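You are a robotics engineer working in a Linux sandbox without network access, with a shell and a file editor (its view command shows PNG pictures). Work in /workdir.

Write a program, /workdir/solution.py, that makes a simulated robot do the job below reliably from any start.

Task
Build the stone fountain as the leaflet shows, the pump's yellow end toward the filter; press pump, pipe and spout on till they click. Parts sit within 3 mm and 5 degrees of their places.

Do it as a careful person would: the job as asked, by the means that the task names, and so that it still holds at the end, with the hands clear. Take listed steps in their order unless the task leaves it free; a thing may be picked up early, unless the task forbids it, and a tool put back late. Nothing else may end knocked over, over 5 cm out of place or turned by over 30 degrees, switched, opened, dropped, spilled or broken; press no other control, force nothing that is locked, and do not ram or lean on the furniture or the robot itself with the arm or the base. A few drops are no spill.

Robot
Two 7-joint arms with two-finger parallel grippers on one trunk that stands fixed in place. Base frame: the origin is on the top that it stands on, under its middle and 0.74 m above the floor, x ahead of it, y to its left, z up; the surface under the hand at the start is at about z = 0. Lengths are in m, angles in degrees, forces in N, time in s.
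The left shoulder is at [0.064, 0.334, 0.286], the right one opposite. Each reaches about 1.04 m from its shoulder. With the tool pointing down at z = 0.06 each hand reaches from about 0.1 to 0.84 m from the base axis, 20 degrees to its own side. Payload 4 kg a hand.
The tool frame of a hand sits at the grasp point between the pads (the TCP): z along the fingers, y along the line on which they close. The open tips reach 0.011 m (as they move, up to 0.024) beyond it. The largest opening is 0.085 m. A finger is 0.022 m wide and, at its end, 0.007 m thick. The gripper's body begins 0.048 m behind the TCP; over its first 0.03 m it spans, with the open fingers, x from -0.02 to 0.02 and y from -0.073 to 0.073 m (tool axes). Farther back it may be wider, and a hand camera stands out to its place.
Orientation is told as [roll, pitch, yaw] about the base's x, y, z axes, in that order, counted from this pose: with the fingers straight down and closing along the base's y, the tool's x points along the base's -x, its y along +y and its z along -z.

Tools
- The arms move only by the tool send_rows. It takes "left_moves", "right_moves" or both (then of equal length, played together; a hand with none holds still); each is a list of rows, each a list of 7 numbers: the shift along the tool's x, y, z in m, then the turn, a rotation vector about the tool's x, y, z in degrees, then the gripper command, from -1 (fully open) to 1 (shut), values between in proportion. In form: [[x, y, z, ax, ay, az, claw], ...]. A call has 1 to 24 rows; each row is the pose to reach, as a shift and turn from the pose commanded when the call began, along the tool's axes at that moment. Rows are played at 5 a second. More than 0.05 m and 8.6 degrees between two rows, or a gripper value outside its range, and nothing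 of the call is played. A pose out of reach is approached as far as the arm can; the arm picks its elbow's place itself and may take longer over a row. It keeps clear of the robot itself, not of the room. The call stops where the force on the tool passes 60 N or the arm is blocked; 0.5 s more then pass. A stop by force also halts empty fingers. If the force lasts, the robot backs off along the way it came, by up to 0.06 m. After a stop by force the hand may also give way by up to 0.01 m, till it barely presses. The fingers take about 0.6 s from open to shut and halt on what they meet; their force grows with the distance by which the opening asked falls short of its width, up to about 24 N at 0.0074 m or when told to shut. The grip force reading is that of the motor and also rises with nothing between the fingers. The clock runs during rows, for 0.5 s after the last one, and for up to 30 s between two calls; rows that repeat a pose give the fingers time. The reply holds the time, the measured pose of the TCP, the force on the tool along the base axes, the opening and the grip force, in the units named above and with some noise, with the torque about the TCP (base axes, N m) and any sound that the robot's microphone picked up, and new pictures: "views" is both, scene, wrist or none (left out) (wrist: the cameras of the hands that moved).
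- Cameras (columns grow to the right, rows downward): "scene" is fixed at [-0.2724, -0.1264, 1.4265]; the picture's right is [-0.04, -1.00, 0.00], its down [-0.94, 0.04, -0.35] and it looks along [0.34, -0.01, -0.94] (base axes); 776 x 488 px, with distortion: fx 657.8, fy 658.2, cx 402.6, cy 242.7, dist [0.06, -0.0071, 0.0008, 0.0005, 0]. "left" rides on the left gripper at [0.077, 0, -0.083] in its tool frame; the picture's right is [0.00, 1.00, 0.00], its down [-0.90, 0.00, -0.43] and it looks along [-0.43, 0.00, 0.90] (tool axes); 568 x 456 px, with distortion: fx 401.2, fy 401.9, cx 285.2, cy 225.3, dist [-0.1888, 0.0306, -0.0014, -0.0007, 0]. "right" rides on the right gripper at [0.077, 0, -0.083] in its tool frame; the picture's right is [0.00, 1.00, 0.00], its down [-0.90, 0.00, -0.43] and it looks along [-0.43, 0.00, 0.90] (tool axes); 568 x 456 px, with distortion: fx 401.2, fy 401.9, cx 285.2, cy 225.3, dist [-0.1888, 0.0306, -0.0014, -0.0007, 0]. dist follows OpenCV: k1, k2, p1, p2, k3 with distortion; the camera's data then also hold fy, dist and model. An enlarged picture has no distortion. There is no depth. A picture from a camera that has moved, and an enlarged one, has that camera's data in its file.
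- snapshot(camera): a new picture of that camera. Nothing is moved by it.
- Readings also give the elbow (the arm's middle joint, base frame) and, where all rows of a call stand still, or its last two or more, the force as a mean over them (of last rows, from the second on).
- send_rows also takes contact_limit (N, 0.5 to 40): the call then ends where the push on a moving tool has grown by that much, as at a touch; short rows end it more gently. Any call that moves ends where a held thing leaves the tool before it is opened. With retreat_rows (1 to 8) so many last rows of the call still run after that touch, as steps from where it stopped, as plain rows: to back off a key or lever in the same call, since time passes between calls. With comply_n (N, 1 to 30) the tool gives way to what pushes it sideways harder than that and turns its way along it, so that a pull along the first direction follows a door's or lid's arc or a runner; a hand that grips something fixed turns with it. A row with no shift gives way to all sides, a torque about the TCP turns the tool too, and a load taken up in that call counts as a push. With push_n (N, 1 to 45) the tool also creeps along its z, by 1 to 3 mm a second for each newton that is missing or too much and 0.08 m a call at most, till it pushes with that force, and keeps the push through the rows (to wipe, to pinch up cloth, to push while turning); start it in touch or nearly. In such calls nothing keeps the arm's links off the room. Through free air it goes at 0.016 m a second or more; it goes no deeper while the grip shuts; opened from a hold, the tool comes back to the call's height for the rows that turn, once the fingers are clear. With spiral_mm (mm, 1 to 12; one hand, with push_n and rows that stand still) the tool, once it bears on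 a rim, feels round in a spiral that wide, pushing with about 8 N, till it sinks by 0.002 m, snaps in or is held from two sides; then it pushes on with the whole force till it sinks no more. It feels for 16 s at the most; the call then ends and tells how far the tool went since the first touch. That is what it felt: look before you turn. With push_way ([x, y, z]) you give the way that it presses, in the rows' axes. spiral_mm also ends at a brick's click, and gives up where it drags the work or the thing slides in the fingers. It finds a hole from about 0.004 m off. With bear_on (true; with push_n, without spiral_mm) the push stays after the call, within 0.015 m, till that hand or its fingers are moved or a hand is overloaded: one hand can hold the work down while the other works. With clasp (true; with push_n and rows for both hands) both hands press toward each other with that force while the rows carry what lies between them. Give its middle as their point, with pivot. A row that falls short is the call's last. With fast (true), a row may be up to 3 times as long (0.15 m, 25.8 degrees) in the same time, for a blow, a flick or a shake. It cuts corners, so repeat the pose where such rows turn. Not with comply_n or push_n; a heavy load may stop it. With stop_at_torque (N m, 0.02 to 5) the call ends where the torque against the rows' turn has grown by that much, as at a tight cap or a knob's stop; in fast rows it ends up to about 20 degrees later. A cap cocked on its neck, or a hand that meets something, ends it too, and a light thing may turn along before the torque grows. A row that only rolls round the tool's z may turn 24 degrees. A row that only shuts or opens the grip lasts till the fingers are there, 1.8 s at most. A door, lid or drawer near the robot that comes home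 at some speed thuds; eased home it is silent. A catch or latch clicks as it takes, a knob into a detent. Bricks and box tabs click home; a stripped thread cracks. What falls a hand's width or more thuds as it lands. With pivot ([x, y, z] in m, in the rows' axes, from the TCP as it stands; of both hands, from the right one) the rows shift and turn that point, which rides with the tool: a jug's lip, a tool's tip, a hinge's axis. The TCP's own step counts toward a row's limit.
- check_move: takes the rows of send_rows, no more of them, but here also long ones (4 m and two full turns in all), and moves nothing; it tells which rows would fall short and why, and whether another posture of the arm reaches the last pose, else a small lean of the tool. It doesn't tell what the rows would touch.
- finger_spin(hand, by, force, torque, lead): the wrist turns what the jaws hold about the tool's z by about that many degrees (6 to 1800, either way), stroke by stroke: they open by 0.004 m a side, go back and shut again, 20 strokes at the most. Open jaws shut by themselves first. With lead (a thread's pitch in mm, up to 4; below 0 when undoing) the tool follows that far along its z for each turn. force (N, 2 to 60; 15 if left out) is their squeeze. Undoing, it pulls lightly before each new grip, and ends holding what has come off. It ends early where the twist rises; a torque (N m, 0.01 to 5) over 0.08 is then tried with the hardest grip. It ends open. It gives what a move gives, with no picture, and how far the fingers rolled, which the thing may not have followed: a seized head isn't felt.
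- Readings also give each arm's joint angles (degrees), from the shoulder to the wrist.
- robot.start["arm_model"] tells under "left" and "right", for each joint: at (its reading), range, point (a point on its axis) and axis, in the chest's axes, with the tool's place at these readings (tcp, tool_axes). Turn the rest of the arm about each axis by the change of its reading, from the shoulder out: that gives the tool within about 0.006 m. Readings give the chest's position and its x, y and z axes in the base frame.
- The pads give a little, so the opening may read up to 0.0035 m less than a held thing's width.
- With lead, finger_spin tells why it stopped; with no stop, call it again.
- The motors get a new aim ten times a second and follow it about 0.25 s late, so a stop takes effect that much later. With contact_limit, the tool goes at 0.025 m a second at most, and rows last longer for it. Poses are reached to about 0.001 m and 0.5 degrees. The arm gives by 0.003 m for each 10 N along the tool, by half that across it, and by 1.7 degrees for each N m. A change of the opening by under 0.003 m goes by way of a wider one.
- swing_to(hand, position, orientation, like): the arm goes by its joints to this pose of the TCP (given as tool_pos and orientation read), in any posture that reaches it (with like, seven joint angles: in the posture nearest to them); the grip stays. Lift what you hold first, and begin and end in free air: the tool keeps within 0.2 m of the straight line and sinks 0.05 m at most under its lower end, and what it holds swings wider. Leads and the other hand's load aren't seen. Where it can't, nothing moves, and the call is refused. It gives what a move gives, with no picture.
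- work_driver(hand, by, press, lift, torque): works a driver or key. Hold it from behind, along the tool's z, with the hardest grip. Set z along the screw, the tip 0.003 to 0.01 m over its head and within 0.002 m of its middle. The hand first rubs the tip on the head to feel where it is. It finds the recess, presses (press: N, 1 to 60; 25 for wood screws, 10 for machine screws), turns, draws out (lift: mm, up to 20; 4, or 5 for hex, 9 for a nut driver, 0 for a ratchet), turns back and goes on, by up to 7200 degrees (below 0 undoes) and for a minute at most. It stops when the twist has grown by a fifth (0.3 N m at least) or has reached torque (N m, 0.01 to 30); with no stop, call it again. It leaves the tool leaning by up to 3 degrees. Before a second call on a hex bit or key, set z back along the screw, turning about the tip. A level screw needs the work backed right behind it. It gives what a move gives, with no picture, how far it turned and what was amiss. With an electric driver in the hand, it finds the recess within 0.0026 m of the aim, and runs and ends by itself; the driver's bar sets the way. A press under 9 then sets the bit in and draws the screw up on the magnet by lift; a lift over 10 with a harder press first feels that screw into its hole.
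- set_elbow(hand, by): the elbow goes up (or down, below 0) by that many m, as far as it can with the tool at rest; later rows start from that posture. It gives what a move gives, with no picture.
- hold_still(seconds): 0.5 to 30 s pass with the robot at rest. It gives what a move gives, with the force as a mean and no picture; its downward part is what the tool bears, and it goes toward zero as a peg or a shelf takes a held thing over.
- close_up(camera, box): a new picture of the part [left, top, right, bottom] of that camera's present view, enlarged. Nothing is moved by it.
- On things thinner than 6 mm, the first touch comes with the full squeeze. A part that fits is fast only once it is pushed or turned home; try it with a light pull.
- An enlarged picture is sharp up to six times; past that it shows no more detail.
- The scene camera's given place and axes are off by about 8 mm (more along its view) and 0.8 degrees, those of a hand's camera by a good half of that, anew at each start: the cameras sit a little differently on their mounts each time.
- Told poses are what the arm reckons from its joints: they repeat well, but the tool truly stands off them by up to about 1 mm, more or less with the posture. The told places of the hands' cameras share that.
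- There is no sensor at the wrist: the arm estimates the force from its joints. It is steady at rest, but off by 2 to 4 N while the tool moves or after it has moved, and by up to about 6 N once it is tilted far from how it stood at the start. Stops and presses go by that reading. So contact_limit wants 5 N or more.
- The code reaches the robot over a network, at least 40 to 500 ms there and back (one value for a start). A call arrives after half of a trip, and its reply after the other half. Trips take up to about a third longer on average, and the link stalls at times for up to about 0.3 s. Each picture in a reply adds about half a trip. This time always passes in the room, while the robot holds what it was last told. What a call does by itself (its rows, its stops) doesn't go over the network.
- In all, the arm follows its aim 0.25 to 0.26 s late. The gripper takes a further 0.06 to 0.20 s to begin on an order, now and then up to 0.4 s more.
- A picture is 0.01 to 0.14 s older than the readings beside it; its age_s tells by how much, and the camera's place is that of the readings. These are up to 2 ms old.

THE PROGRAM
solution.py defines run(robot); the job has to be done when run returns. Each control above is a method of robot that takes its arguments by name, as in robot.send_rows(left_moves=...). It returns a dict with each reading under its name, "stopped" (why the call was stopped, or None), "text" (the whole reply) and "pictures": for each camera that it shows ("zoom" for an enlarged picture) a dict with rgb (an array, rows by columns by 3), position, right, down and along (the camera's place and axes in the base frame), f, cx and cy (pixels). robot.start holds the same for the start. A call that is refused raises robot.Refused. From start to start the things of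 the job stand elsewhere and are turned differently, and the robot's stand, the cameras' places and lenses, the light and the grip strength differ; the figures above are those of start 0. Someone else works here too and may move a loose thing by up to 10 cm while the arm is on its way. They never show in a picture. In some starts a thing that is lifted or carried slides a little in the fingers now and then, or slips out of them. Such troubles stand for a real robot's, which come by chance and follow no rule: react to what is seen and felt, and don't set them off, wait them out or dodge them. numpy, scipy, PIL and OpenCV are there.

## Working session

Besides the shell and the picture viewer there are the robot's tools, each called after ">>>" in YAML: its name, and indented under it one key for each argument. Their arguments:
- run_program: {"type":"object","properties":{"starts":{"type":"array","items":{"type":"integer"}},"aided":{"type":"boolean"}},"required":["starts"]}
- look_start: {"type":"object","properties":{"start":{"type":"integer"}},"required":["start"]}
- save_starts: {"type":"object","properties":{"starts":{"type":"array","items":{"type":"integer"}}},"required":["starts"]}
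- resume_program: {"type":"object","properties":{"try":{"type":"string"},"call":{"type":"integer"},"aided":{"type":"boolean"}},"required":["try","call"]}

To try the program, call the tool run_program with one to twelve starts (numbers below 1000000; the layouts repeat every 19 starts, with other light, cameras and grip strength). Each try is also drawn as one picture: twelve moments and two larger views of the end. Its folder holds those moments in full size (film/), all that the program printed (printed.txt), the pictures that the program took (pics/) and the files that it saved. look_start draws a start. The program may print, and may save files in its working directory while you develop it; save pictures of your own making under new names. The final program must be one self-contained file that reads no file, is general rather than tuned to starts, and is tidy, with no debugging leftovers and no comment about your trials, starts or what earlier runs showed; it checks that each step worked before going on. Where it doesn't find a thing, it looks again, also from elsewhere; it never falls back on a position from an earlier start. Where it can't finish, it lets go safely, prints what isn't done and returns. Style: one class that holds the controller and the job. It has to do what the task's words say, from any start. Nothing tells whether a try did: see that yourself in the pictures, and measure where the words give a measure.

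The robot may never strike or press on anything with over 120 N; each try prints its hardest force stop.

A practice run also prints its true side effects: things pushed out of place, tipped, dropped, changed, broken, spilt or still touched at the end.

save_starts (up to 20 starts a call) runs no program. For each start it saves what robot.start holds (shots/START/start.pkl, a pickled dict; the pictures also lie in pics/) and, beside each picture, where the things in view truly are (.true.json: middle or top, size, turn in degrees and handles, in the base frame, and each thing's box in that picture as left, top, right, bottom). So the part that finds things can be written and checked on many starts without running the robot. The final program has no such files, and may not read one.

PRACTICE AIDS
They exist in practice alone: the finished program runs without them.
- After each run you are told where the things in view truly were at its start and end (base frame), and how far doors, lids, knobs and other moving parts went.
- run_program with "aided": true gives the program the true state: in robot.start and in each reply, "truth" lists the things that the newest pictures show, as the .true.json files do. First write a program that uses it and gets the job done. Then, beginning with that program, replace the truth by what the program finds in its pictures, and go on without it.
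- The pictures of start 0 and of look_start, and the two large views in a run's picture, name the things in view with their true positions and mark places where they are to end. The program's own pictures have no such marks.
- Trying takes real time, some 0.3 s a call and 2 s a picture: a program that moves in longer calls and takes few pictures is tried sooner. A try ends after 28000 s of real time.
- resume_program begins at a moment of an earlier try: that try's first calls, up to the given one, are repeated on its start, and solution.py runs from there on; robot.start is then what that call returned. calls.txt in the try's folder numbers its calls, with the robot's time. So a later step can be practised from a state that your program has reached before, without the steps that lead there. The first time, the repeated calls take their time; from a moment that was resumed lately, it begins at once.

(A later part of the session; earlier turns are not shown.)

```bash
cd /workdir && ls && ls dev dev/p runs && cat mk.sh && cat runs/013_start4/log.txt | head -100
```

```text
__pycache__
dev
mk.sh
mont.py
pics
pm.py
runs
shots
show.py
solution.py
start0
sub.py
dev:
P.pkl
__pycache__
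base.py
cal.py
col.py
debug.py
fake.py
fing.py
fountain.py
kin.py
leaf.py
leaf2.py
p
sf2.py
shapefit.py
t_survey.py
tail.py
vis.py
x1.py
xlib.py

dev/p:
1_geometry.py
2_things.py
3_arms.py
4_pictures.py
5_find.py
6_motion.py
7_look.py
8_job.py

runs:
002_start0
003_start3
004_start1
005_start1
006_start4
007_start4
008_start4
009_start4
011_start0
011_start2
011_start20
011_start24
011_start25
011_start27
011_start3
011_start38
011_start39
011_start40
011_start42
011_start7
012_start1
012_start19
012_start21
012_start22
012_start23
012_start26
012_start46
012_start5
012_start6
013_start4
#!/bin/bash
cd /workdir; cat dev/p/[1-9]*.py > dev/fountain.py
if [ "$1" = final ]; then cp dev/fountain.py solution.py; else cat dev/fountain.py dev/debug.py $1 > solution.py; fi
python3 -m py_compile solution.py && wc -l dev/fountain.py
  [1] t4 swing l [384.5 265.  528.9] F[0.9, -3.3, -1.6] o85.3/0  dq 3 q [-12   5 -26  61   2 111 167]  
  [2] t10 swing l [304.7 368.2 469.2] F[-0.2, -4.3, -0.7] o85.3/0  dq 1 q [-27 -25   0 100 -15  84  50]  
  [3] t16 swing r [ 304.1 -368.3  469.5] F[0.8, -0.6, 0.3] o85.3/0  dq 2 q [-26 -25   1 100 -14  84  49]  
  [5] t20 swing r [ 330.1 -138.7  466. ] F[-2.5, -0.5, -0.9] o85.3/0  dq 1 q [ 34 -15  -1  95   0  75  30]  
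  [7] t22 swing r [ 233.7 -154.9  355.9] F[-1.4, 0.0, 0.6] o85.3/0  dq 2 q [ 43 -12  -2 108   0  80   0]  
CAL right 0.94 [ 80.31   0.75 -83.66] [-25.52  -0.04  90.33]
  [9] t27 swing r [ 305.1 -368.1  469.7] F[-1.3, 0.3, -0.5] o85.3/0  dq 2 q [-26 -25   1 100 -14  84  49]  
  [10] t28 swing l [304.8 368.2 469.3] F[0.9, -0.7, -1.7] o85.3/0  dq 1 q [-27 -25   0 100 -15  84  50]  
  [12] t31 swing l [330.6 138.4 465.9] F[0.2, -3.3, -0.7] o85.3/0  dq 1 q [ 34 -15  -1  95   0  75  30]  
  [14] t34 swing l [233.1 154.4 355.8] F[0.3, -3.6, -0.7] o85.3/0  dq 3 q [ 42 -12  -2 108   0  80   1]  
CAL left 0.92 [ 68.05  -1.86 -77.88] [-25.54   0.36  89.93]
SURVEY 4 lost [] new ['spout', 'green stone', 'white stone', 'black stone', 'basin'] moved []
SURVEY 6 lost [] new ['pump', 'stand', 'pipe'] moved []
SURVEY 8 lost [] new ['red stone', 'filter'] moved []
SURVEY 11 lost [] new ['cover'] moved []
SURVEY 13 lost [] new [] moved []
SURVEY 15 lost [] new [] moved []
PLAN pump left cost 5.0 lean 29 [-36.  36. -45. 122.   6.  52. 131.] 0.1s
  [16] t48 swing l [289.6 264.3 113.6] F[-1.3, -2.6, -0.9] o85.3/0  dq 0 q [-36  36 -44 122   6  52 131]  
  [17] t50 send_ l [289.8 264.4 113.7] F[-0.7, -3.0, -0.3] o85.3/0    
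SURVEY 18 lost [] new [] moved [] pump [0.91 0.91] err [-0.46  0.66 -0.96] yaw -0.2 tilt 0.2/0 foot 0.0
  [19] t52 send_ l [288.8 263.2  69.3] F[-0.2, -3.0, 0.6] o50.5/0 {'contact_limit': 10}   
  [20] t55 send_ l [288.5 263.1  34.2] F[-0.4, -2.8, 2.2] o50.5/0 {'contact_limit': 8}   
  [21] t56 send_ l [288.7 263.3  34.3] F[-0.4, -2.1, 2.6] o36.0/26    
  [22] t58 send_ l [289.1 263.4 114.3] F[-0.5, -4.1, -4.2] o36.0/26    
LOAD 23 pump [0.81 0.84] change [0.2  0.23 0.95] [ 0.4   0.68 -0.03] err [-0.15  0.64  0.09] yaw -0.3 tilt 1.0/0 foot 0.08
  [24] t60 swing l [289.4 263.4 155.6] F[-1.3, -3.6, -2.9] o36.0/27  dq 0 q [-40  31 -49 120   2  60 131]  
  [25] t64 swing l [367.8 -84.1 127.2] F[0.4, -1.9, -0.1] o36.0/25  dq 3 q [ 36  33  -3 108 -48  34 102]  
  [26] t66 send_ l [368.2 -43.8  80.3] F[0.7, -4.4, 0.3] o36.0/26    
  [28] t69 send_ l [428.2 -84.1  80. ] F[-0.7, -4.0, -0.4] o36.0/26    
SIGHT 29 basin 0.73 change [-1.49  0.65  1.04] err [-0.72 -0.27  0.9 ] yaw 0.1 tilt 0.1/0 foot 0.0
  [30] t71 send_ l [367.  -82.6  74.9] F[1.6, -3.7, -1.0] o36.0/26    
LOAD 31 pump [0.73 0.83] change [ 2.12  0.11 -2.78] [ 0.5  -6.48 -0.17] err [-0.65 -0.39  0.82] yaw -0.0 tilt 6.4/5 foot 0.036
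  [32] t72 send_ l [366.3 -85.6  70.9] F[-0.1, -3.4, -1.4] o36.0/26 {'contact_limit': 8}   
  [33] t74 send_ l [367.2 -85.2  66.3] F[0.2, -2.8, -0.3] o36.0/26 {'contact_limit': 8}   
  [34] t74 send_ l [366.6 -85.   62.7] F[0.7, -3.2, -0.5] o36.0/26 {'contact_limit': 8}   
  [35] t76 send_ l [366.7 -85.   51.2] F[-0.5, 0.9, 6.0] o36.0/26 {'contact_limit': 8}   {'heard': 'snap'}
   height [ 0.01  0.28 -0.49] True
   height [ 0.01  0.28 -0.49] True
  [36] t78 send_ l [366.6 -84.9  51.1] F[1.0, -2.6, 1.8] o50.5/0    
  [37] t79 send_ l [366.3 -85.5  89. ] F[1.4, -1.9, -1.3] o50.5/0    
  [38] t81 send_ l [366.4 -85.2 118.9] F[1.3, -4.2, -1.7] o85.3/0    
   inspect pump 0.7749364573875475 [-0.29 -0.05  0.32] [-0.1   0.42  0.25]
PLAN filter left cost 4.7 lean 22 [ 65.  43.  -0.  83. -20.  37.  48.] 0.2s
  [40] t84 swing l [ 272.1 -274.4  119. ] F[2.5, -2.8, -0.5] o85.3/0  dq 0 q [ 65  43   0  83 -20  37  48]  
  [41] t85 send_ l [ 272.3 -274.2  119.2] F[2.0, -3.5, -0.5] o85.3/0    
SURVEY 42 lost [] new [] moved [] filter [0.54] err [ 156.1  -459.07    0.45] yaw 4.3 tilt 0.1/0 foot 0.0
  [43] t88 send_ l [ 271.7 -277.1   74.1] F[1.1, -5.0, -1.0] o50.5/0 {'contact_limit': 10}   
  [44] t90 send_ l [ 271.8 -277.2   39.7] F[0.8, -3.1, -0.7] o50.5/0 {'contact_limit': 8}   
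  [45] t92 send_ l [ 272.  -277.9   43. ] F[1.1, -3.2, 4.7] o0.0/21    
EXC Traceback (most recent call last):
  File "solution.py", line 1168, in run
    try: b.build()
         ~~~~~~~^^
  File "solution.py", line 1090, in build
    arm = self.pick(name)
  File "solution.py", line 981, in pick
    self.check_load(arm)
    ~~~~~~~~~~~~~~~^^^^^
  File "solution.py", line 772, in check_load
    raise RuntimeError(f'the {name} is not between the fingers')
RuntimeError: the filter is not between the fingers
```

```bash
cd /workdir && cat dev/p/1_*.py dev/p/2_*.py dev/p/3_*.py
```

```text
"""Builds the stone fountain: pump, filter, pipe, cover, four stones and spout, in the leaflet's order.

Things are found by their colour and measured by laying their shapes on the edges in the pictures.
Each part and its seat are measured with the camera of the hand that fits it.
Poses are 4 x 4 matrices in metres, shapes are written in millimetres, angles in degrees.
"""
from itertools import product
from types import SimpleNamespace

import cv2
import numpy as np
from numpy.linalg import inv, norm
from scipy import ndimage
from scipy.spatial import ConvexHull
from scipy.spatial.transform import Rotation

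X, Y, Z = np.eye(3)
TOOL_DOWN = np.diag([-1.0, 1.0, -1.0])


# Poses

def turn(axis, degrees):
    """Rotation matrices about one axis, for one angle or an array of angles."""
    k = np.cross(np.eye(3), axis)
    a = np.radians(np.asarray(degrees, float))[..., None, None]
    return np.eye(3) + np.sin(a) * k + (1 - np.cos(a)) * (k @ k)


def pose(place=(0, 0, 0), axes=np.eye(3)):
    result = np.eye(4)
    result[:3, :3], result[:3, 3] = axes, place
    return result


def up(height):
    return pose(height * Z)


def yaws(angles):
    return np.array([pose(axes=turn(Z, angle)) for angle in angles])


def level(frame):
    """The upright pose with the same place and heading."""
    return pose(frame[:3, 3], turn(Z, np.degrees(np.arctan2(frame[1, 0] - frame[0, 1], frame[0, 0] + frame[1, 1]))))


def nudge(change):
    """The pose for a shift (three numbers) and a rotation vector (three numbers, radians)."""
    return pose(change[:3], Rotation.from_rotvec(change[3:]).as_matrix())


def apply(frame, points):
    """Points moved by one pose, or by each of a stack of poses."""
    shift = frame[..., None, :3, 3] if frame.ndim > 2 else frame[:3, 3]
    return np.asarray(points, float) @ np.swapaxes(frame[..., :3, :3], -1, -2) + shift


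def unit(vectors):
    return vectors / np.maximum(norm(vectors, axis=-1, keepdims=True), 1e-12)


def apart(first, second):
    """Distance and angle between poses."""
    cosine = ((first[..., :3, :3] * second[..., :3, :3]).sum((-1, -2)) - 1) / 2
    return norm(first[..., :3, 3] - second[..., :3, 3], axis=-1), np.degrees(np.arccos(np.clip(cosine, -1, 1)))


def tilt(frame):
    return np.degrees(np.arccos(np.clip(frame[..., 2, 2], -1, 1)))


# Shapes: lists of convex pieces

def solid(points, edges=True):
    """A convex piece that is in the way of hands and sight; with edges, its outline is looked for."""
    hull = ConvexHull(np.asarray(points, float) / 1000)
    return SimpleNamespace(points=hull.points[hull.vertices], planes=np.unique(hull.equations.round(6), axis=0), edges=edges)


def contour(points):
    """A mere outline that is seen from above, such as the mouth of a hole."""
    return SimpleNamespace(points=np.asarray(points, float) / 1000, planes=None, edges=True)


def rings(*profile, sides=48):
    """Points of a turned shape, from (radius, height) pairs."""
    return np.vstack([turn(Z, np.arange(sides) * 360 / sides) @ [radius, 0, height] for radius, height in profile])


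def block(low, high, bevel=0.0):
    """Points of a box with rounded edges."""
    ways = np.array([way for way in product(range(3), repeat=3) if max(way) == 2])
    corner = np.subtract(high, low) / 2 - bevel + bevel * unit(ways)
    return (np.add(low, high) / 2 + np.array(list(product((-1, 1), repeat=3)))[:, None] * corner).reshape(-1, 3)


def basin_shape():
    shape = [contour(rings((108, 30), (110, 55), (110, 60.4), (107.9, 64), sides=72)), solid(rings((100, 0), (100, 13.5)), False)]
    section = np.array([(88, 0, 14), (103, 0, 14), (111, 0, 64), (96, 0, 64)])
    for angle in range(0, 360, 20):
        shape.append(solid(np.vstack([section @ turn(Z, angle), section @ turn(Z, angle + 20)]), False))
    for near, far, top in ((-26.8, 26.8, 22), (27.9, 55.3, 26)):
        walls = (near, -21.8, near + 3, 21.8), (far - 3, -21.8, far, 21.8), (near, -21.8, far, -18.8), (near, 18.8, far, 21.8)
        shape += [solid(block((x0, y0, 14), (x1, y1, top))) for x0, y0, x1, y1 in walls]
    return shape


def cover_shape():
    holes = np.vstack([rings((58, 4), sides=12), rings((78, 4), sides=18)])
    return [solid(rings((96, 0), (96, 4), sides=96)), solid(rings((16, 4), (16, 19)), False), contour(rings((16, 19))),
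            contour(rings((6.7, 19)))] + [contour(hole + rings((2, 0), sides=16)) for hole in holes]


def stone_shape(half_length, half_width, height, bevel, waves):
    """A bevelled oval with a hole; waves gives the cosine and sine terms of its uneven radius, in per cent."""
    angles = np.radians(np.arange(0, 360, 7.5))
    radius = 1 + sum(c * np.cos(k * angles) + s * np.sin(k * angles) for k, (c, s) in enumerate(waves, 1)) / 100
    edge = rings((1, 0)) * radius[:, None] * [half_length, half_width, 0]
    levels = (0.88, 0), (1, bevel), (1, height - bevel), (0.88, height)
    return [solid(np.vstack([edge * scale + z * Z for scale, z in levels])), contour(rings((6.9, height - 0.5)))]


# Colours: ranges of log(red / green), log(blue / green) and log(green), counted from the table's own

TABLE = (-0.12, -0.045, -1.1), (0.07, 0.09, 0.5)
TEAL = (-0.6, -0.3, -1.5), (0.03, -0.045, 0.8)
DARK = (0.1, -0.45, -3.0), (0.45, -0.04, -0.1)
PALE = (0.12, -0.42, -0.25), (0.45, -0.1, 2.0)
RED = (0.5, -0.8, -1.8), (1.4, -0.25, 0.5)
GREEN = (-0.15, -1.1, -1.2), (0.3, -0.36, 0.8)
COPPER = (0.38, -1.5, -2.5), (1.6, -0.25, 1.2)
WOOD = (0.33, -1.1, -1.0), (0.75, -0.42, 0.8)
YELLOW = (0.15, -2.5, -1.5), (0.8, -0.45, 1.0)


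def thing(shape, *colours, alike=1, **more):
    """A thing with its foot at the origin; it looks the same in `alike` turns about its upright axis."""
    points = np.vstack([piece.points for piece in shape])
    solids = [piece.points for piece in shape if piece.planes is not None]
    random = np.random.default_rng(0)
    sizes = np.array([ConvexHull(corners).area for corners in solids])
    inside = np.array([random.dirichlet([0.4] * 3) @ random.choice(solids[k], 3)
                       for k in random.choice(len(solids), 90, p=sizes / sizes.sum())])
    return SimpleNamespace(shape=shape, colours=colours, alike=alike, hull=points[ConvexHull(points).vertices],
                           inside=inside, **more)


def part(shape, *colours, onto, seat, entry, hold, width, sink, leans, yaw=0, alike=1, clicks=False):
    """A thing that is built in.

    It ends at `seat`, turned by `yaw`, in the frame of the thing `onto`, and is guided over the last `entry` mm.
    The fingers close along its y at the point `hold`, where it is `width` wide, and reach `sink` further down.
    `leans` are the least, the best and the greatest lean of the hand that puts it in.
    """
    return thing(shape, *colours, alike=alike, onto=onto, seat=pose(np.divide(seat, 1000), turn(Z, yaw)), entry=entry / 1000,
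                 hold=np.divide(hold, 1000), width=width / 1000, sink=sink / 1000, leans=leans, clicks=clicks)


PARTS = {
    'pump': part([solid(block((-23, -18, 0), (20, 18, 31), 3)), solid(block((18, -18, 0), (23, 18, 31), 2.4)),
                  solid(rings((4.5, 30), (4.5, 40), (3.5, 41), sides=24))], DARK, YELLOW,
                 onto='basin', seat=(0, 0, 14), entry=8, hold=(0, 0, 22), width=36, sink=11, leans=(5, 22, 40), clicks=True),
    'filter': part([solid(block((-10, -18, 0), (10, 18, 32), 1.5))], PALE, alike=2,
                   onto='basin', seat=(41.6, 0, 14), entry=12, hold=(0, 0, 25), width=36, sink=10, leans=(5, 22, 40)),
    'pipe': part([solid(rings((6, 0), (6, 119))), contour(rings((4.8, 119)))], COPPER, alike=24,
                 onto='pump', seat=(0, 0, 31), entry=10, hold=(0, 0, 107), width=12, sink=13, leans=(5, 15, 30), clicks=True),
    'cover': part(cover_shape(), DARK, alike=6,
                  onto='pipe', seat=(0, 0, 7), entry=112, hold=(0, 0, 14), width=32, sink=8, leans=(29, 36, 46)),
    'black stone': part(stone_shape(53.05, 28.9, 23, 6.9, [(-0.64, -2.3), (0, -0.29), (-0.44, -1.48), (-2.33, 0.1), (1.06, 0.59)]),
                        DARK, onto='pipe', seat=(0, 0, 26), entry=93, hold=(4, 0, 12), width=56.6, sink=9, leans=(29, 36, 46)),
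    'red stone': part(stone_shape(43.7, 26.55, 21.3, 5.5, [(0.23, -0.66), (0, 0.35), (0.03, -1.79), (-2.49, -0.12), (-0.71, 1.49)]),
                      RED, yaw=25, onto='pipe', seat=(0, 0, 49), entry=70, hold=(0, 0, 11), width=52, sink=8, leans=(20, 30, 46)),
    'green stone': part(stone_shape(34.55, 23.75, 19.7, 5.1, [(0.53, -1.01), (0, 0.13), (2.92, -0.13), (-2.21, 0), (0.29, -0.29)]),
                        GREEN, yaw=-20, onto='pipe', seat=(0, 0, 70.3), entry=48.7, hold=(-3, 0, 11), width=46.6, sink=8,
                        leans=(5, 25, 46)),
    'white stone': part(stone_shape(26.55, 20.3, 18, 5.2, [(0.13, 0.37), (0, 0.14), (1.77, 2.11), (-2.32, 0), (0.83, -0.2)]),
                        PALE, yaw=10, onto='pipe', seat=(0, 0, 90), entry=29, hold=(0, 0, 10), width=39.7, sink=7, leans=(5, 25, 46)),
    'spout': part([solid(rings((8.5, 0), (8.5, 15))), solid(rings((8.5, 13), (13.3, 17.2), (14.5, 23.2))), contour(rings((13, 23.2)))],
                  COPPER, alike=24, onto='pipe', seat=(0, 0, 109), entry=10, hold=(0, 0, 21), width=29, sink=11, leans=(5, 15, 40),
                  clicks=True),
}
BOARD = np.array([(-210, -96, 0), (210, -96, 0), (210, 57, 265), (-210, 57, 265)])
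THINGS = {
    'basin': thing(basin_shape(), TEAL),
    'stand': thing([solid(rings((30, 0), (30, 12))), solid(rings((4.5, 12), (4.5, 30)), False)], WOOD, alike=24),
    **PARTS,
    'leaflet': thing([contour(BOARD), solid(np.vstack([BOARD, BOARD * [1, 0, 1] + 97 * Y]), False)]),
}
ROOM = {
    'wall': thing([solid(block((0, -1500, 0), (300, 1500, 1500)), False)]),
    'side': thing([solid(block((-100, -500, 0), (1000, 0, 1000)), False)]),
    'unseen': thing([solid(block((150, -900, 0), (900, 900, 200)), False), solid(block((480, -900, 0), (900, 900, 265)), False)]),
    'mast': thing([solid(block((-120, -45, 0), (85, 45, 100)), False), solid(block((-300, -40, 0), (20, 40, 800)), False),
                   solid(block((-300, -120, 650), (-30, 120, 900)), False)]),
}
THINGS.update(ROOM)


def clearance(shape, centres, radii):
    """How far balls are from a shape, up to 0.05 m."""
    result, radii = np.full(centres.shape[:-1], 0.05), np.broadcast_to(radii, centres.shape[:-1])
    solids = [piece for piece in shape if piece.planes is not None]
    corners = np.vstack([piece.points for piece in solids])
    near = np.maximum(corners.min(0) - centres, centres - corners.max(0)).max(-1) < radii + 0.05
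    centres = centres[near]
    distance = np.min([(centres @ piece.planes[:, :3].T + piece.planes[:, 3]).max(1) for piece in solids], 0)
    result[near] = np.minimum(distance - radii[near], 0.05)
    return result


# Arms and hands

OPEN = 0.085
PLAY = 0.014   # how much wider than a part the fingers open beside it
HOVER = 0.08   # the height above a grip from which a hand looks and comes down
# Joint angles in which a hand's camera overlooks its own side, the middle, the near edge and the outer edge of the table.
LOOKOUTS = np.array([(-28.0, -25, 0, 100, -15, 84, 50), (35, -15, 0, 95, 0, 75, 30), (45, -12, 0, 108, 0, 80, 0),
                     (-15, -19, 0, 112, 5, 88, -100)])
PARKED = LOOKOUTS[0]
# Balls round an upright arm: link, height above the table, radius.
ARM_BALLS = [(0, 0.03, 0.05), (0, 0.1, 0.05), (0, 0.18, 0.058), (1, 0.286, 0.08), (1, 0.4, 0.06), (1, 0.5, 0.052),
             (2, 0.6, 0.06), (3, 0.706, 0.08), (3, 0.82, 0.055), (4, 0.915, 0.045), (5, 1.021, 0.068), (5, 1.1, 0.048)]


def tip_reach(width):
    """How far the finger tips reach beyond the tool's point at this opening."""
    return np.sqrt(0.0572 ** 2 - (width / 2 - 0.0059) ** 2) - 0.0329


def hand_balls(width):
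    """Balls (x, y, z, radius) round the fingers, the gripper's body and its cameras, in the tool's frame."""
    tip, half = 1000 * tip_reach(width), 500 * width
    finger = (-7, 3.5, 4, 4), (7, 3.5, 4, 4), (-4, 6.5, 14, 7.5), (4, 6.5, 14, 7.5), (0, 10, 32, 14), (0, 15, 50, 18)
    balls = [(x, side * (half + y), tip - z, radius) for side in (-1, 1) for x, y, z, radius in finger]
    balls += [(0, y, -75, 18) for y in (-55, 55)] + [(0, y, -69, 21) for y in (-22, 0, 22)]
    balls += [(0, 0, -115, 40), (0, 0, -160, 43), (82, 0, -95, 20), (60, 0, -115, 12), (55, -28, -155, 24), (55, 28, -155, 24)]
    return np.array(balls) / 1000


def finger_shape(width):
    tip, half = 1000 * tip_reach(width), 500 * width
    finger = [block((-12, half, tip - 40), (12, half + 14, tip + 1)), block((-18, half + 2, tip - 75), (18, half + 32, tip - 26))]
    return [solid(points * [1, side, 1], False) for points in finger for side in (-1, 1)]


def pad_shape():
    """The rubber pads of the open fingers."""
    corner = rings((5, 0), sides=24)[:, [0, 2, 1]]
    face = np.vstack([corner + [-5.93, 0, 5.9], corner + [5.93, 0, 5.9], [(-10.93, 0, -26.5), (10.93, 0, -26.5)]])
    return [solid(np.vstack([face + side * 42.72 * Y, face + side * 44.23 * Y])) for side in (-1, 1)]


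def lean_of(tool):
    """How far the fingers lean from straight down toward the camera's side."""
    return np.degrees(np.arctan2(tool[..., 2, 0], -tool[..., 2, 2]))


def grips(item, frame):
    """Tool poses that take hold of a part where it lies."""
    point, found = apply(frame, item.hold), []
    sink = min(item.sink, point[2] - apply(frame, item.hull)[:, 2].min() - 0.003)
    for closing in rings((1, 0), sides=24 if item.alike > 2 else 2)[:, [1, 0, 2]] @ frame[:3, :3].T:
        if abs(closing[2]) < 0.3:
            down = unit(closing * closing[2] - Z)
            for lean in range(8, 46, 7):
                axes = np.column_stack([np.cross(closing, down), closing, down]) @ turn(Y, lean)
                sine, cosine = np.sin(np.radians(lean)), np.cos(np.radians(lean))
                aside = -0.007 * sine
                depth = 0.005 + (sink - 0.005 - (0.006 - abs(aside)) * abs(sine)) / cosine
                found.append(pose(point - axes @ [aside, 0, tip_reach(item.width) - depth], axes))
    return np.reshape(found, (-1, 4, 4))


def link_frames(arm, joints):
    """How each of the seven links has moved from the upright posture: (postures, 7, 4, 4)."""
    joints = np.atleast_2d(joints)
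    frames, frame = [], np.eye(4)
    for k in range(7):
        step = np.tile(np.eye(4), (len(joints), 1, 1))
        step[:, :3, :3] = turn(arm.axes[k], joints[:, k])
        step[:, :3, 3] = arm.points[k] - step[:, :3, :3] @ arm.points[k]
        frame = frame @ step
        frames.append(frame)
    return np.stack(frames, 1)


def tool_poses(arm, joints):
    return link_frames(arm, joints)[:, 6] @ arm.tool


def upright_arm(model, chest):
    """The joints' axes and the tool's pose with all joints at zero."""
    arm = SimpleNamespace(axes=unit(np.array(model['axis'])), points=np.add(model['point'], chest), limits=np.array(model['range']))
    frames = link_frames(arm, -np.array(model['at']))[0]
    arm.tool = frames[6] @ pose(np.add(model['tcp'], chest), Rotation.from_matrix(np.transpose(model['tool_axes'])).as_matrix())
    arm.axes = np.einsum('kij,kj->ki', frames[:, :3, :3], arm.axes)
    arm.points = np.array([apply(frame, point) for frame, point in zip(frames, arm.points)])
    return arm


def joint_room(arm, joints):
    return np.minimum(joints - arm.limits[:, 0], arm.limits[:, 1] - joints).min(-1)


def follow(arm, joints, targets, rounds=4):
    """Least joint motion onto the target poses; returns the joints and whether each got there."""
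    joints = np.array(joints, float)
    for _ in range(rounds + 1):
        frames = link_frames(arm, joints)
        tool = frames[:, 6] @ arm.tool
        twist = Rotation.from_matrix(targets[..., :3, :3] @ np.swapaxes(tool[:, :3, :3], 1, 2)).as_rotvec()
        miss = np.hstack([targets[..., :3, 3] - tool[:, :3, 3], 0.3 * twist])
        axes = np.einsum('nkij,kj->nki', frames[..., :3, :3], arm.axes)
        points = np.einsum('nkij,kj->nki', frames[..., :3, :3], arm.points) + frames[..., :3, 3]
        rates = np.concatenate([np.cross(axes, tool[:, None, :3, 3] - points), 0.3 * axes], 2)
        step = rates @ np.linalg.solve(np.swapaxes(rates, 1, 2) @ rates + 1e-4 * np.eye(6), miss[..., None])
        joints += np.clip(np.degrees(step[..., 0]), -12, 12)
    return joints, norm(miss, axis=1) < 0.001


def postures(arm, targets, swivels=(-50, -25, 0, 25, 50)):
    """Postures inside the joint ranges for many tool poses: (index of the pose, joints)."""
    index = np.repeat(np.arange(len(targets)), len(swivels))
    swivel = np.radians(np.tile(swivels, len(targets)))[:, None]
    upper, fore = arm.points[3, 2] - arm.points[1, 2], arm.points[5, 2] - arm.points[3, 2]
    shoulder = np.append(arm.points[0, :2], arm.points[1, 2])
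    reach = apply(targets[index], [[0, 0, arm.points[5, 2] - arm.tool[2, 3]]])[:, 0] - shoulder
    far = norm(reach, axis=1, keepdims=True)
    along = (upper ** 2 - fore ** 2 + far ** 2) / (2 * far)
    side = unit(np.cross(Z, reach))
    outward = np.cross(unit(reach), side) * np.cos(swivel) + side * np.sin(swivel)
    elbow = unit(reach) * along + outward * np.sqrt(np.maximum(upper ** 2 - along ** 2, 0))
    axes, angles = np.eye(3), []
    for direction in (elbow, reach - elbow, targets[index, :3, 2]):
        local = np.einsum('...ji,...j->...i', axes, unit(direction))
        angles += [np.degrees(np.arctan2(local[:, 1], local[:, 0])), np.degrees(np.arccos(np.clip(local[:, 2], -1, 1)))]
        axes = axes @ turn(Z, angles[-2]) @ turn(Y, angles[-1])
    rest = np.swapaxes(axes, 1, 2) @ targets[index, :3, :3] @ arm.tool[:3, :3].T
    joints = np.stack(angles + [np.degrees(np.arctan2(rest[:, 1, 0], rest[:, 0, 0]))], 1)
    joints = np.vstack([joints, joints * [1, 1, 1, 1, 1, -1, 1] + [0, 0, 0, 0, 180, 0, 180]])
    joints = np.vstack([joints, joints * [1, -1, 1, 1, 1, 1, 1] + [180, 0, 180, 0, 0, 0, 0]])
    joints = ((joints + 180) % 360 - 180) * np.sign(arm.axes.sum(1))
    keep = np.tile(np.abs(along[:, 0]) < upper - 0.002, 4) & (joint_room(arm, joints) > 2) & (np.abs(joints[:, 2]) < 130)
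    index, joints = np.tile(index, 4)[keep], joints[keep]
    if len(index):
        joints, there = follow(arm, joints, targets[index], 3)
        index, joints = index[there], joints[there]
    return index, joints
```

```bash
cd /workdir && cat dev/p/4_*.py dev/p/5_*.py
```

```text
# Pictures

def camera_pose(picture):
    axes = np.transpose([picture['right'], picture['down'], picture['along']])
    return pose(picture['position'], Rotation.from_matrix(axes).as_matrix())


def project(view, points):
    local = apply(inv(view.pose), points)
    return local[..., :2] / np.maximum(local[..., 2:], 1e-3) * view.f + view.centre


def ground(view, pixels, height):
    """Where the sight lines through these pixels come down to a height."""
    rays = np.column_stack([(pixels - view.centre) / view.f, np.ones(len(pixels))]) @ view.pose[:3, :3].T
    return view.pose[:3, 3] + rays * ((height - view.pose[2, 3]) / np.minimum(rays[:, 2], -0.05))[:, None]


def crosses(planes, eye, points, beyond=False):
    """Whether the sight lines from the eye to the points (or on past them) cut a convex piece."""
    slope = (points - eye) @ planes[:, :3].T
    at = -(planes[:, :3] @ eye + planes[:, 3]) / np.where(slope == 0, 1e-12, slope)
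    enter = np.where(slope < 0, at, 0).max(1)
    leave = np.where(slope >= 0, at, np.inf).min(1)
    return (enter < leave) & (beyond | (enter < 0.995))


def passes(eye, points, centres, radii):
    """For each point and ball, whether the sight line from the eye to the point cuts the ball."""
    rays = points - eye
    share = np.clip(rays @ (centres - eye).T / (rays ** 2).sum(1, keepdims=True), 0, 1)
    return norm(eye + share[..., None] * rays[:, None] - centres, axis=2) < radii


def in_picture(view, points):
    pixels = project(view, points)
    return ((pixels > 3) & (pixels < np.array(view.rgb.shape[1::-1]) - 4)).all(1)


def visible(view, points, own=None):
    """Which points are in the picture and hidden neither by the arms nor by another shape than their own."""
    eye = view.pose[:3, 3]
    seen = in_picture(view, points) & ~passes(eye, points, *view.balls).any(1)
    for shape, frame in view.hiding:
        if shape is not own:
            corners = apply(frame, np.vstack([piece.points for piece in shape]))
            middle = corners.mean(0, keepdims=True)
            near = seen & passes(eye, points, middle, norm(corners - middle, axis=1).max())[:, 0]
            if near.any():
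                lines = apply(inv(frame), eye), apply(inv(frame), points[near])
                seen[near] = ~np.any([crosses(piece.planes, *lines) for piece in shape if piece.planes is not None], 0)
    return seen


def at_points(view, image, points):
    columns, rows = np.rint(project(view, points)).astype(int).T
    return image[rows.clip(0, image.shape[0] - 1), columns.clip(0, image.shape[1] - 1)]


def coloured(view, *colours):
    return np.any([cv2.inRange(view.tint, low, high) for low, high in colours], 0)


def outline(shape, frame, view, count=200):
    """Points on the edges that the view shows of a shape, and their outward normals in the picture."""
    loops = []
    for number, piece in enumerate(shape):
        if piece.edges:
            pixels = project(view, apply(frame, piece.points))
            order = cv2.convexHull(pixels.astype(np.float32), returnPoints=False)[:, 0]
            order = np.append(order, order[0])
            sides = np.diff(pixels[order], axis=0)
            loops.append((number, piece.points[order], sides, np.append(0, norm(sides, axis=1).cumsum())))
    spacing = np.clip(sum(run[-1] for *_, run in loops) / count, 2, 6)
    found = []
    for number, corners, sides, run in loops:
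        at = np.arange(spacing / 2, min(run[-1], 20000), spacing)
        found.append(np.column_stack([*(np.interp(at, run, values) for values in corners.T),
                                      unit(sides[np.searchsorted(run, at) - 1, ::-1] * [1, -1]), np.full(len(at), number)]))
    points, normals, owner = np.hsplit(np.vstack(found), [3, 5])
    owner, camera = owner[:, 0].astype(int), inv(frame) @ view.pose
    outside = points + 0.0007 * normals @ camera[:3, :2].T
    bare = np.array([piece.planes is None for piece in shape])[owner]
    seen = visible(view, apply(frame, outside), shape) & ~(bare & (points[:, 2] > camera[2, 3]))
    for number, piece in enumerate(shape):
        test = seen & ~bare & (owner != number)
        if piece.planes is not None and test.any():
            seen[test] = ~crosses(piece.planes, camera[:3, 3], outside[test], piece.edges)
    return apply(frame, points[seen]), normals[seen]


def edge_strength(view, pixels, normals, span):
    """Relative contrast across the outline at each offset from -span to span pixels."""
    offsets = np.arange(-span - 1, span + 2)[None, :, None]
    colours = 0
    for side in (-2, 0, 2):
        at = (pixels + side * normals[:, ::-1] * [1, -1])[:, None] + offsets * normals[:, None]
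        colours += cv2.remap(view.rgb, at.astype(np.float32), None, cv2.INTER_LINEAR, borderMode=cv2.BORDER_REPLICATE) / 3
    change = (colours[:, 2:] - colours[:, :-2]) / (ndimage.uniform_filter1d(colours[:, 1:-1], 11, axis=1) + 10)
    grey = change.mean(2, keepdims=True)
    return np.sqrt(grey[..., 0] ** 2 + 4 * ((change - grey) ** 2).sum(2))


def peaks(strength, expected, width):
    """For each profile, the offset of the best edge near the expected one, and how clear it is."""
    span = strength.shape[1] // 2
    before, here, after = strength[:, :-2], strength[:, 1:-1], strength[:, 2:]
    offset = np.arange(1 - span, span) + np.clip(0.5 * (after - before) / np.maximum(2 * here - before - after, 1e-6), -0.5, 0.5)
    clear = np.where((here >= before) & (here > after), here ** 2 / (here ** 2 + 0.15 ** 2), 0)
    best = np.arange(len(here)), (clear * np.exp(-0.5 * ((offset - expected[:, None]) / width) ** 2)).argmax(1)
    return offset[best], clear[best]


def sensitivities(view, points, normals, about):
    """How many pixels each outline point moves outward for each of the six small motions of a frame."""
    local = apply(inv(view.pose), points)
    pull = np.column_stack([normals, -(normals * local[:, :2]).sum(1) / local[:, 2]]) * view.f / local[:, 2:]
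    pull = pull @ view.pose[:3, :3].T
    return np.hstack([pull @ about[:3, :3], np.cross(points - about[:3, 3], pull) @ about[:3, :3]])


def coarse_fit(rates, strength, change, width):
    """The motion that lays most of the outline on edges, by ever finer random samples."""
    random = np.random.default_rng(0)
    span, normal = strength.shape[1] // 2, rates.T @ rates / len(rates)
    clear = strength ** 2 / (strength ** 2 + 0.15 ** 2) * (strength == ndimage.maximum_filter1d(strength, 3, axis=1))
    best = change[None]
    while True:
        scatter = np.linalg.cholesky(inv(3 * normal / width ** 2 + np.eye(6)))
        samples = np.vstack([best, random.choice(best, 1200) + 1.3 * random.normal(size=(1200, 6)) @ scatter.T])
        blur = max(width / 3, 1.2)
        near = np.max([ndimage.maximum_filter1d(clear, 2 * round(k * blur) + 1, axis=1) * np.exp(-k * k / 2)
                       for k in (0, 0.5, 1, 1.5, 2)], 0)
        at = np.rint((samples - change) @ rates.T).astype(int) + span
        score = np.pad(near, ((0, 0), (1, 1)))[np.arange(len(rates)), np.clip(at + 1, 0, 2 * span + 2)].mean(1)
        best = samples[np.argsort(0.004 * (samples ** 2).sum(1) - score)[:25]]
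        width /= 2
        if width < 1.5:
            return best[0]


def fit(shape, guess, views, about, spread):
    """Lays a shape on the edges in the views; returns its pose and the share of its outline that was found.

    spread is how far the guess may be off, in mm and degrees, along and about the axes of the frame `about`.
    """
    scale = np.multiply(spread, np.repeat([0.001, np.pi / 180], 3))
    change, local = np.zeros(6), inv(about) @ guess
    for doubt in (1, 0.35, 0, 0, 0):
        centre = about @ nudge(change * scale)
        edges = [(view, *outline(shape, centre @ local, view)) for view in views]
        edges = [edge for edge in edges if len(edge[1]) > 10]
        if not edges:
            return guess, 0.0
        rates = np.vstack([sensitivities(*edge, pose(centre[:3, 3], about[:3, :3])) for edge in edges]) * scale
        width = doubt * np.sqrt((rates ** 2).sum(1).mean())
        strength = np.vstack([edge_strength(view, project(view, points), normals, int(np.clip(3.5 * width, 8, 120)))
                              for view, points, normals in edges])
        if doubt:
            change = coarse_fit(rates, strength, change, 1.5 * width)
            continue
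        step = np.zeros(6)
        for _ in range(4):
            offset, clear = peaks(strength, rates @ step, 1.5)
            weight = clear * np.exp(-0.5 * ((offset - rates @ step) / 1.5) ** 2)
            pull = rates.T * weight * 80 * len(edges) / len(rates)
            step = np.linalg.solve(pull @ rates + np.eye(6), pull @ offset - change)
        change = change + step
    return about @ nudge(change * scale) @ local, weight.mean()


# Finding things

# How far (mm along x, y, z and degrees about them) a thing that rests on the table may be from a guess.
RESTING = 4, 4, 0.7, 0.3, 0.3, 7


def patches(view, colours):
    """Convex outlines of the picture's patches in these colours."""
    mask = cv2.morphologyEx(coloured(view, *colours).astype(np.uint8), cv2.MORPH_OPEN, np.ones((3, 3)))
    borders = cv2.findContours(cv2.morphologyEx(mask, cv2.MORPH_CLOSE, np.ones((5, 5))), cv2.RETR_EXTERNAL, cv2.CHAIN_APPROX_SIMPLE)[0]
    return [cv2.convexHull(border)[:, 0] for border in borders if cv2.contourArea(border) > 25]


def match_patch(item, view, patch, attitudes, floor):
    """Poses, one for each attitude, of a thing that rests at a height and fills a patch; and how far their outlines miss it."""
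    ways = rings((1, 0), sides=16)[:, :2]
    wanted = (patch @ ways.T).max(0)
    frames = np.array([pose(axes=axes) for axes in attitudes])
    frames[:, 2, 3] = floor - apply(frames, item.hull)[..., 2].min(1)
    pixels = np.tile(wanted @ ways / 8, (len(frames), 1))
    for _ in range(3):
        frames[:, :3, 3] = ground(view, pixels, frames[:, 2, 3])
        miss = wanted - (project(view, apply(frames, item.hull)) @ ways.T).max(1)
        pixels += miss @ ways / 8
    return frames, np.abs(miss).mean(1) / wanted.mean()


def in_sight(view, item, frame):
    return visible(view, apply(frame, item.inside), item.shape).mean() > 0.6


def colour_share(view, item, frame):
    """How much of a thing at this pose shows its own colours, each in its place."""
    points = apply(frame, item.inside)
    seen = visible(view, points, item.shape)
    share = (at_points(view, coloured(view, *item.colours), points) & seen).sum() / max(seen.sum(), 10)
    if YELLOW in item.colours:
        yellow = at_points(view, ndimage.binary_dilation(coloured(view, YELLOW)), apply(frame, item.hull * 0.93))
        share *= 1 if item.hull[yellow, 0].sum() > 0 else 0.3
    return share


def measure(item, view, guesses, spread):
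    """The pose of a thing near one of the guesses, and how well edges and colours bear it out."""
    fits = [fit(item.shape, guess, [view], pose(apply(guess, item.inside).mean(0)), spread) for guess in guesses]
    return best_of((frame, support * min(1, colour_share(view, item, frame) / 0.55)) for frame, support in fits)


def best_of(fits):
    return max(fits, key=lambda each: each[1], default=(None, 0.0))


def half_hidden_turns(name):
    """Turns of a thing that only its finer features tell apart."""
    angles = {'basin': range(0, 360, 15), 'cover': range(0, 60, 10)}.get(name, (0, 180) if THINGS[name].alike == 1 else (0,))
    return yaws(angles)


def find_leaflet(views):
    """The pose of the leaflet, whose pale board faces the robot, or None."""
    shares = np.linspace(0.02, 0.98, 25)[:, None]
    slope = unit(BOARD[3] - BOARD[0])
    sides = (BOARD[0], BOARD[1], slope), (BOARD[0], BOARD[3], X), (BOARD[1], BOARD[2], -X)
    inner, outer = (np.vstack([a + shares * (b - a) + offset * inward for a, b, inward in sides]) / 1000 for offset in (6, -7))
    frames = np.array([pose((x, y, 0), turn(Z, yaw)) for x, y, yaw in
                       product(np.arange(0.35, 0.85, 0.008), np.arange(-0.5, 0.3, 0.008), range(-102, -77, 4))])
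    score = 0
    for view in views:
        pale = np.pad(ndimage.binary_closing(coloured(view, PALE), iterations=2)[1:-1, 1:-1], 1)
        hits = at_points(view, pale, apply(frames, inner).reshape(-1, 3)) & ~at_points(view, pale, apply(frames, outer).reshape(-1, 3))
        hits = (hits & in_picture(view, apply(frames, outer).reshape(-1, 3))).reshape(len(frames), 3, -1).mean(2)
        score = np.maximum(score, hits)
    best = (score[:, 0] * (0.3 + score[:, 1] + score[:, 2])).argmax()
    return frames[best] if score[best, 0] > 0.4 and score[best, 1:].max() > 0.2 else None
```

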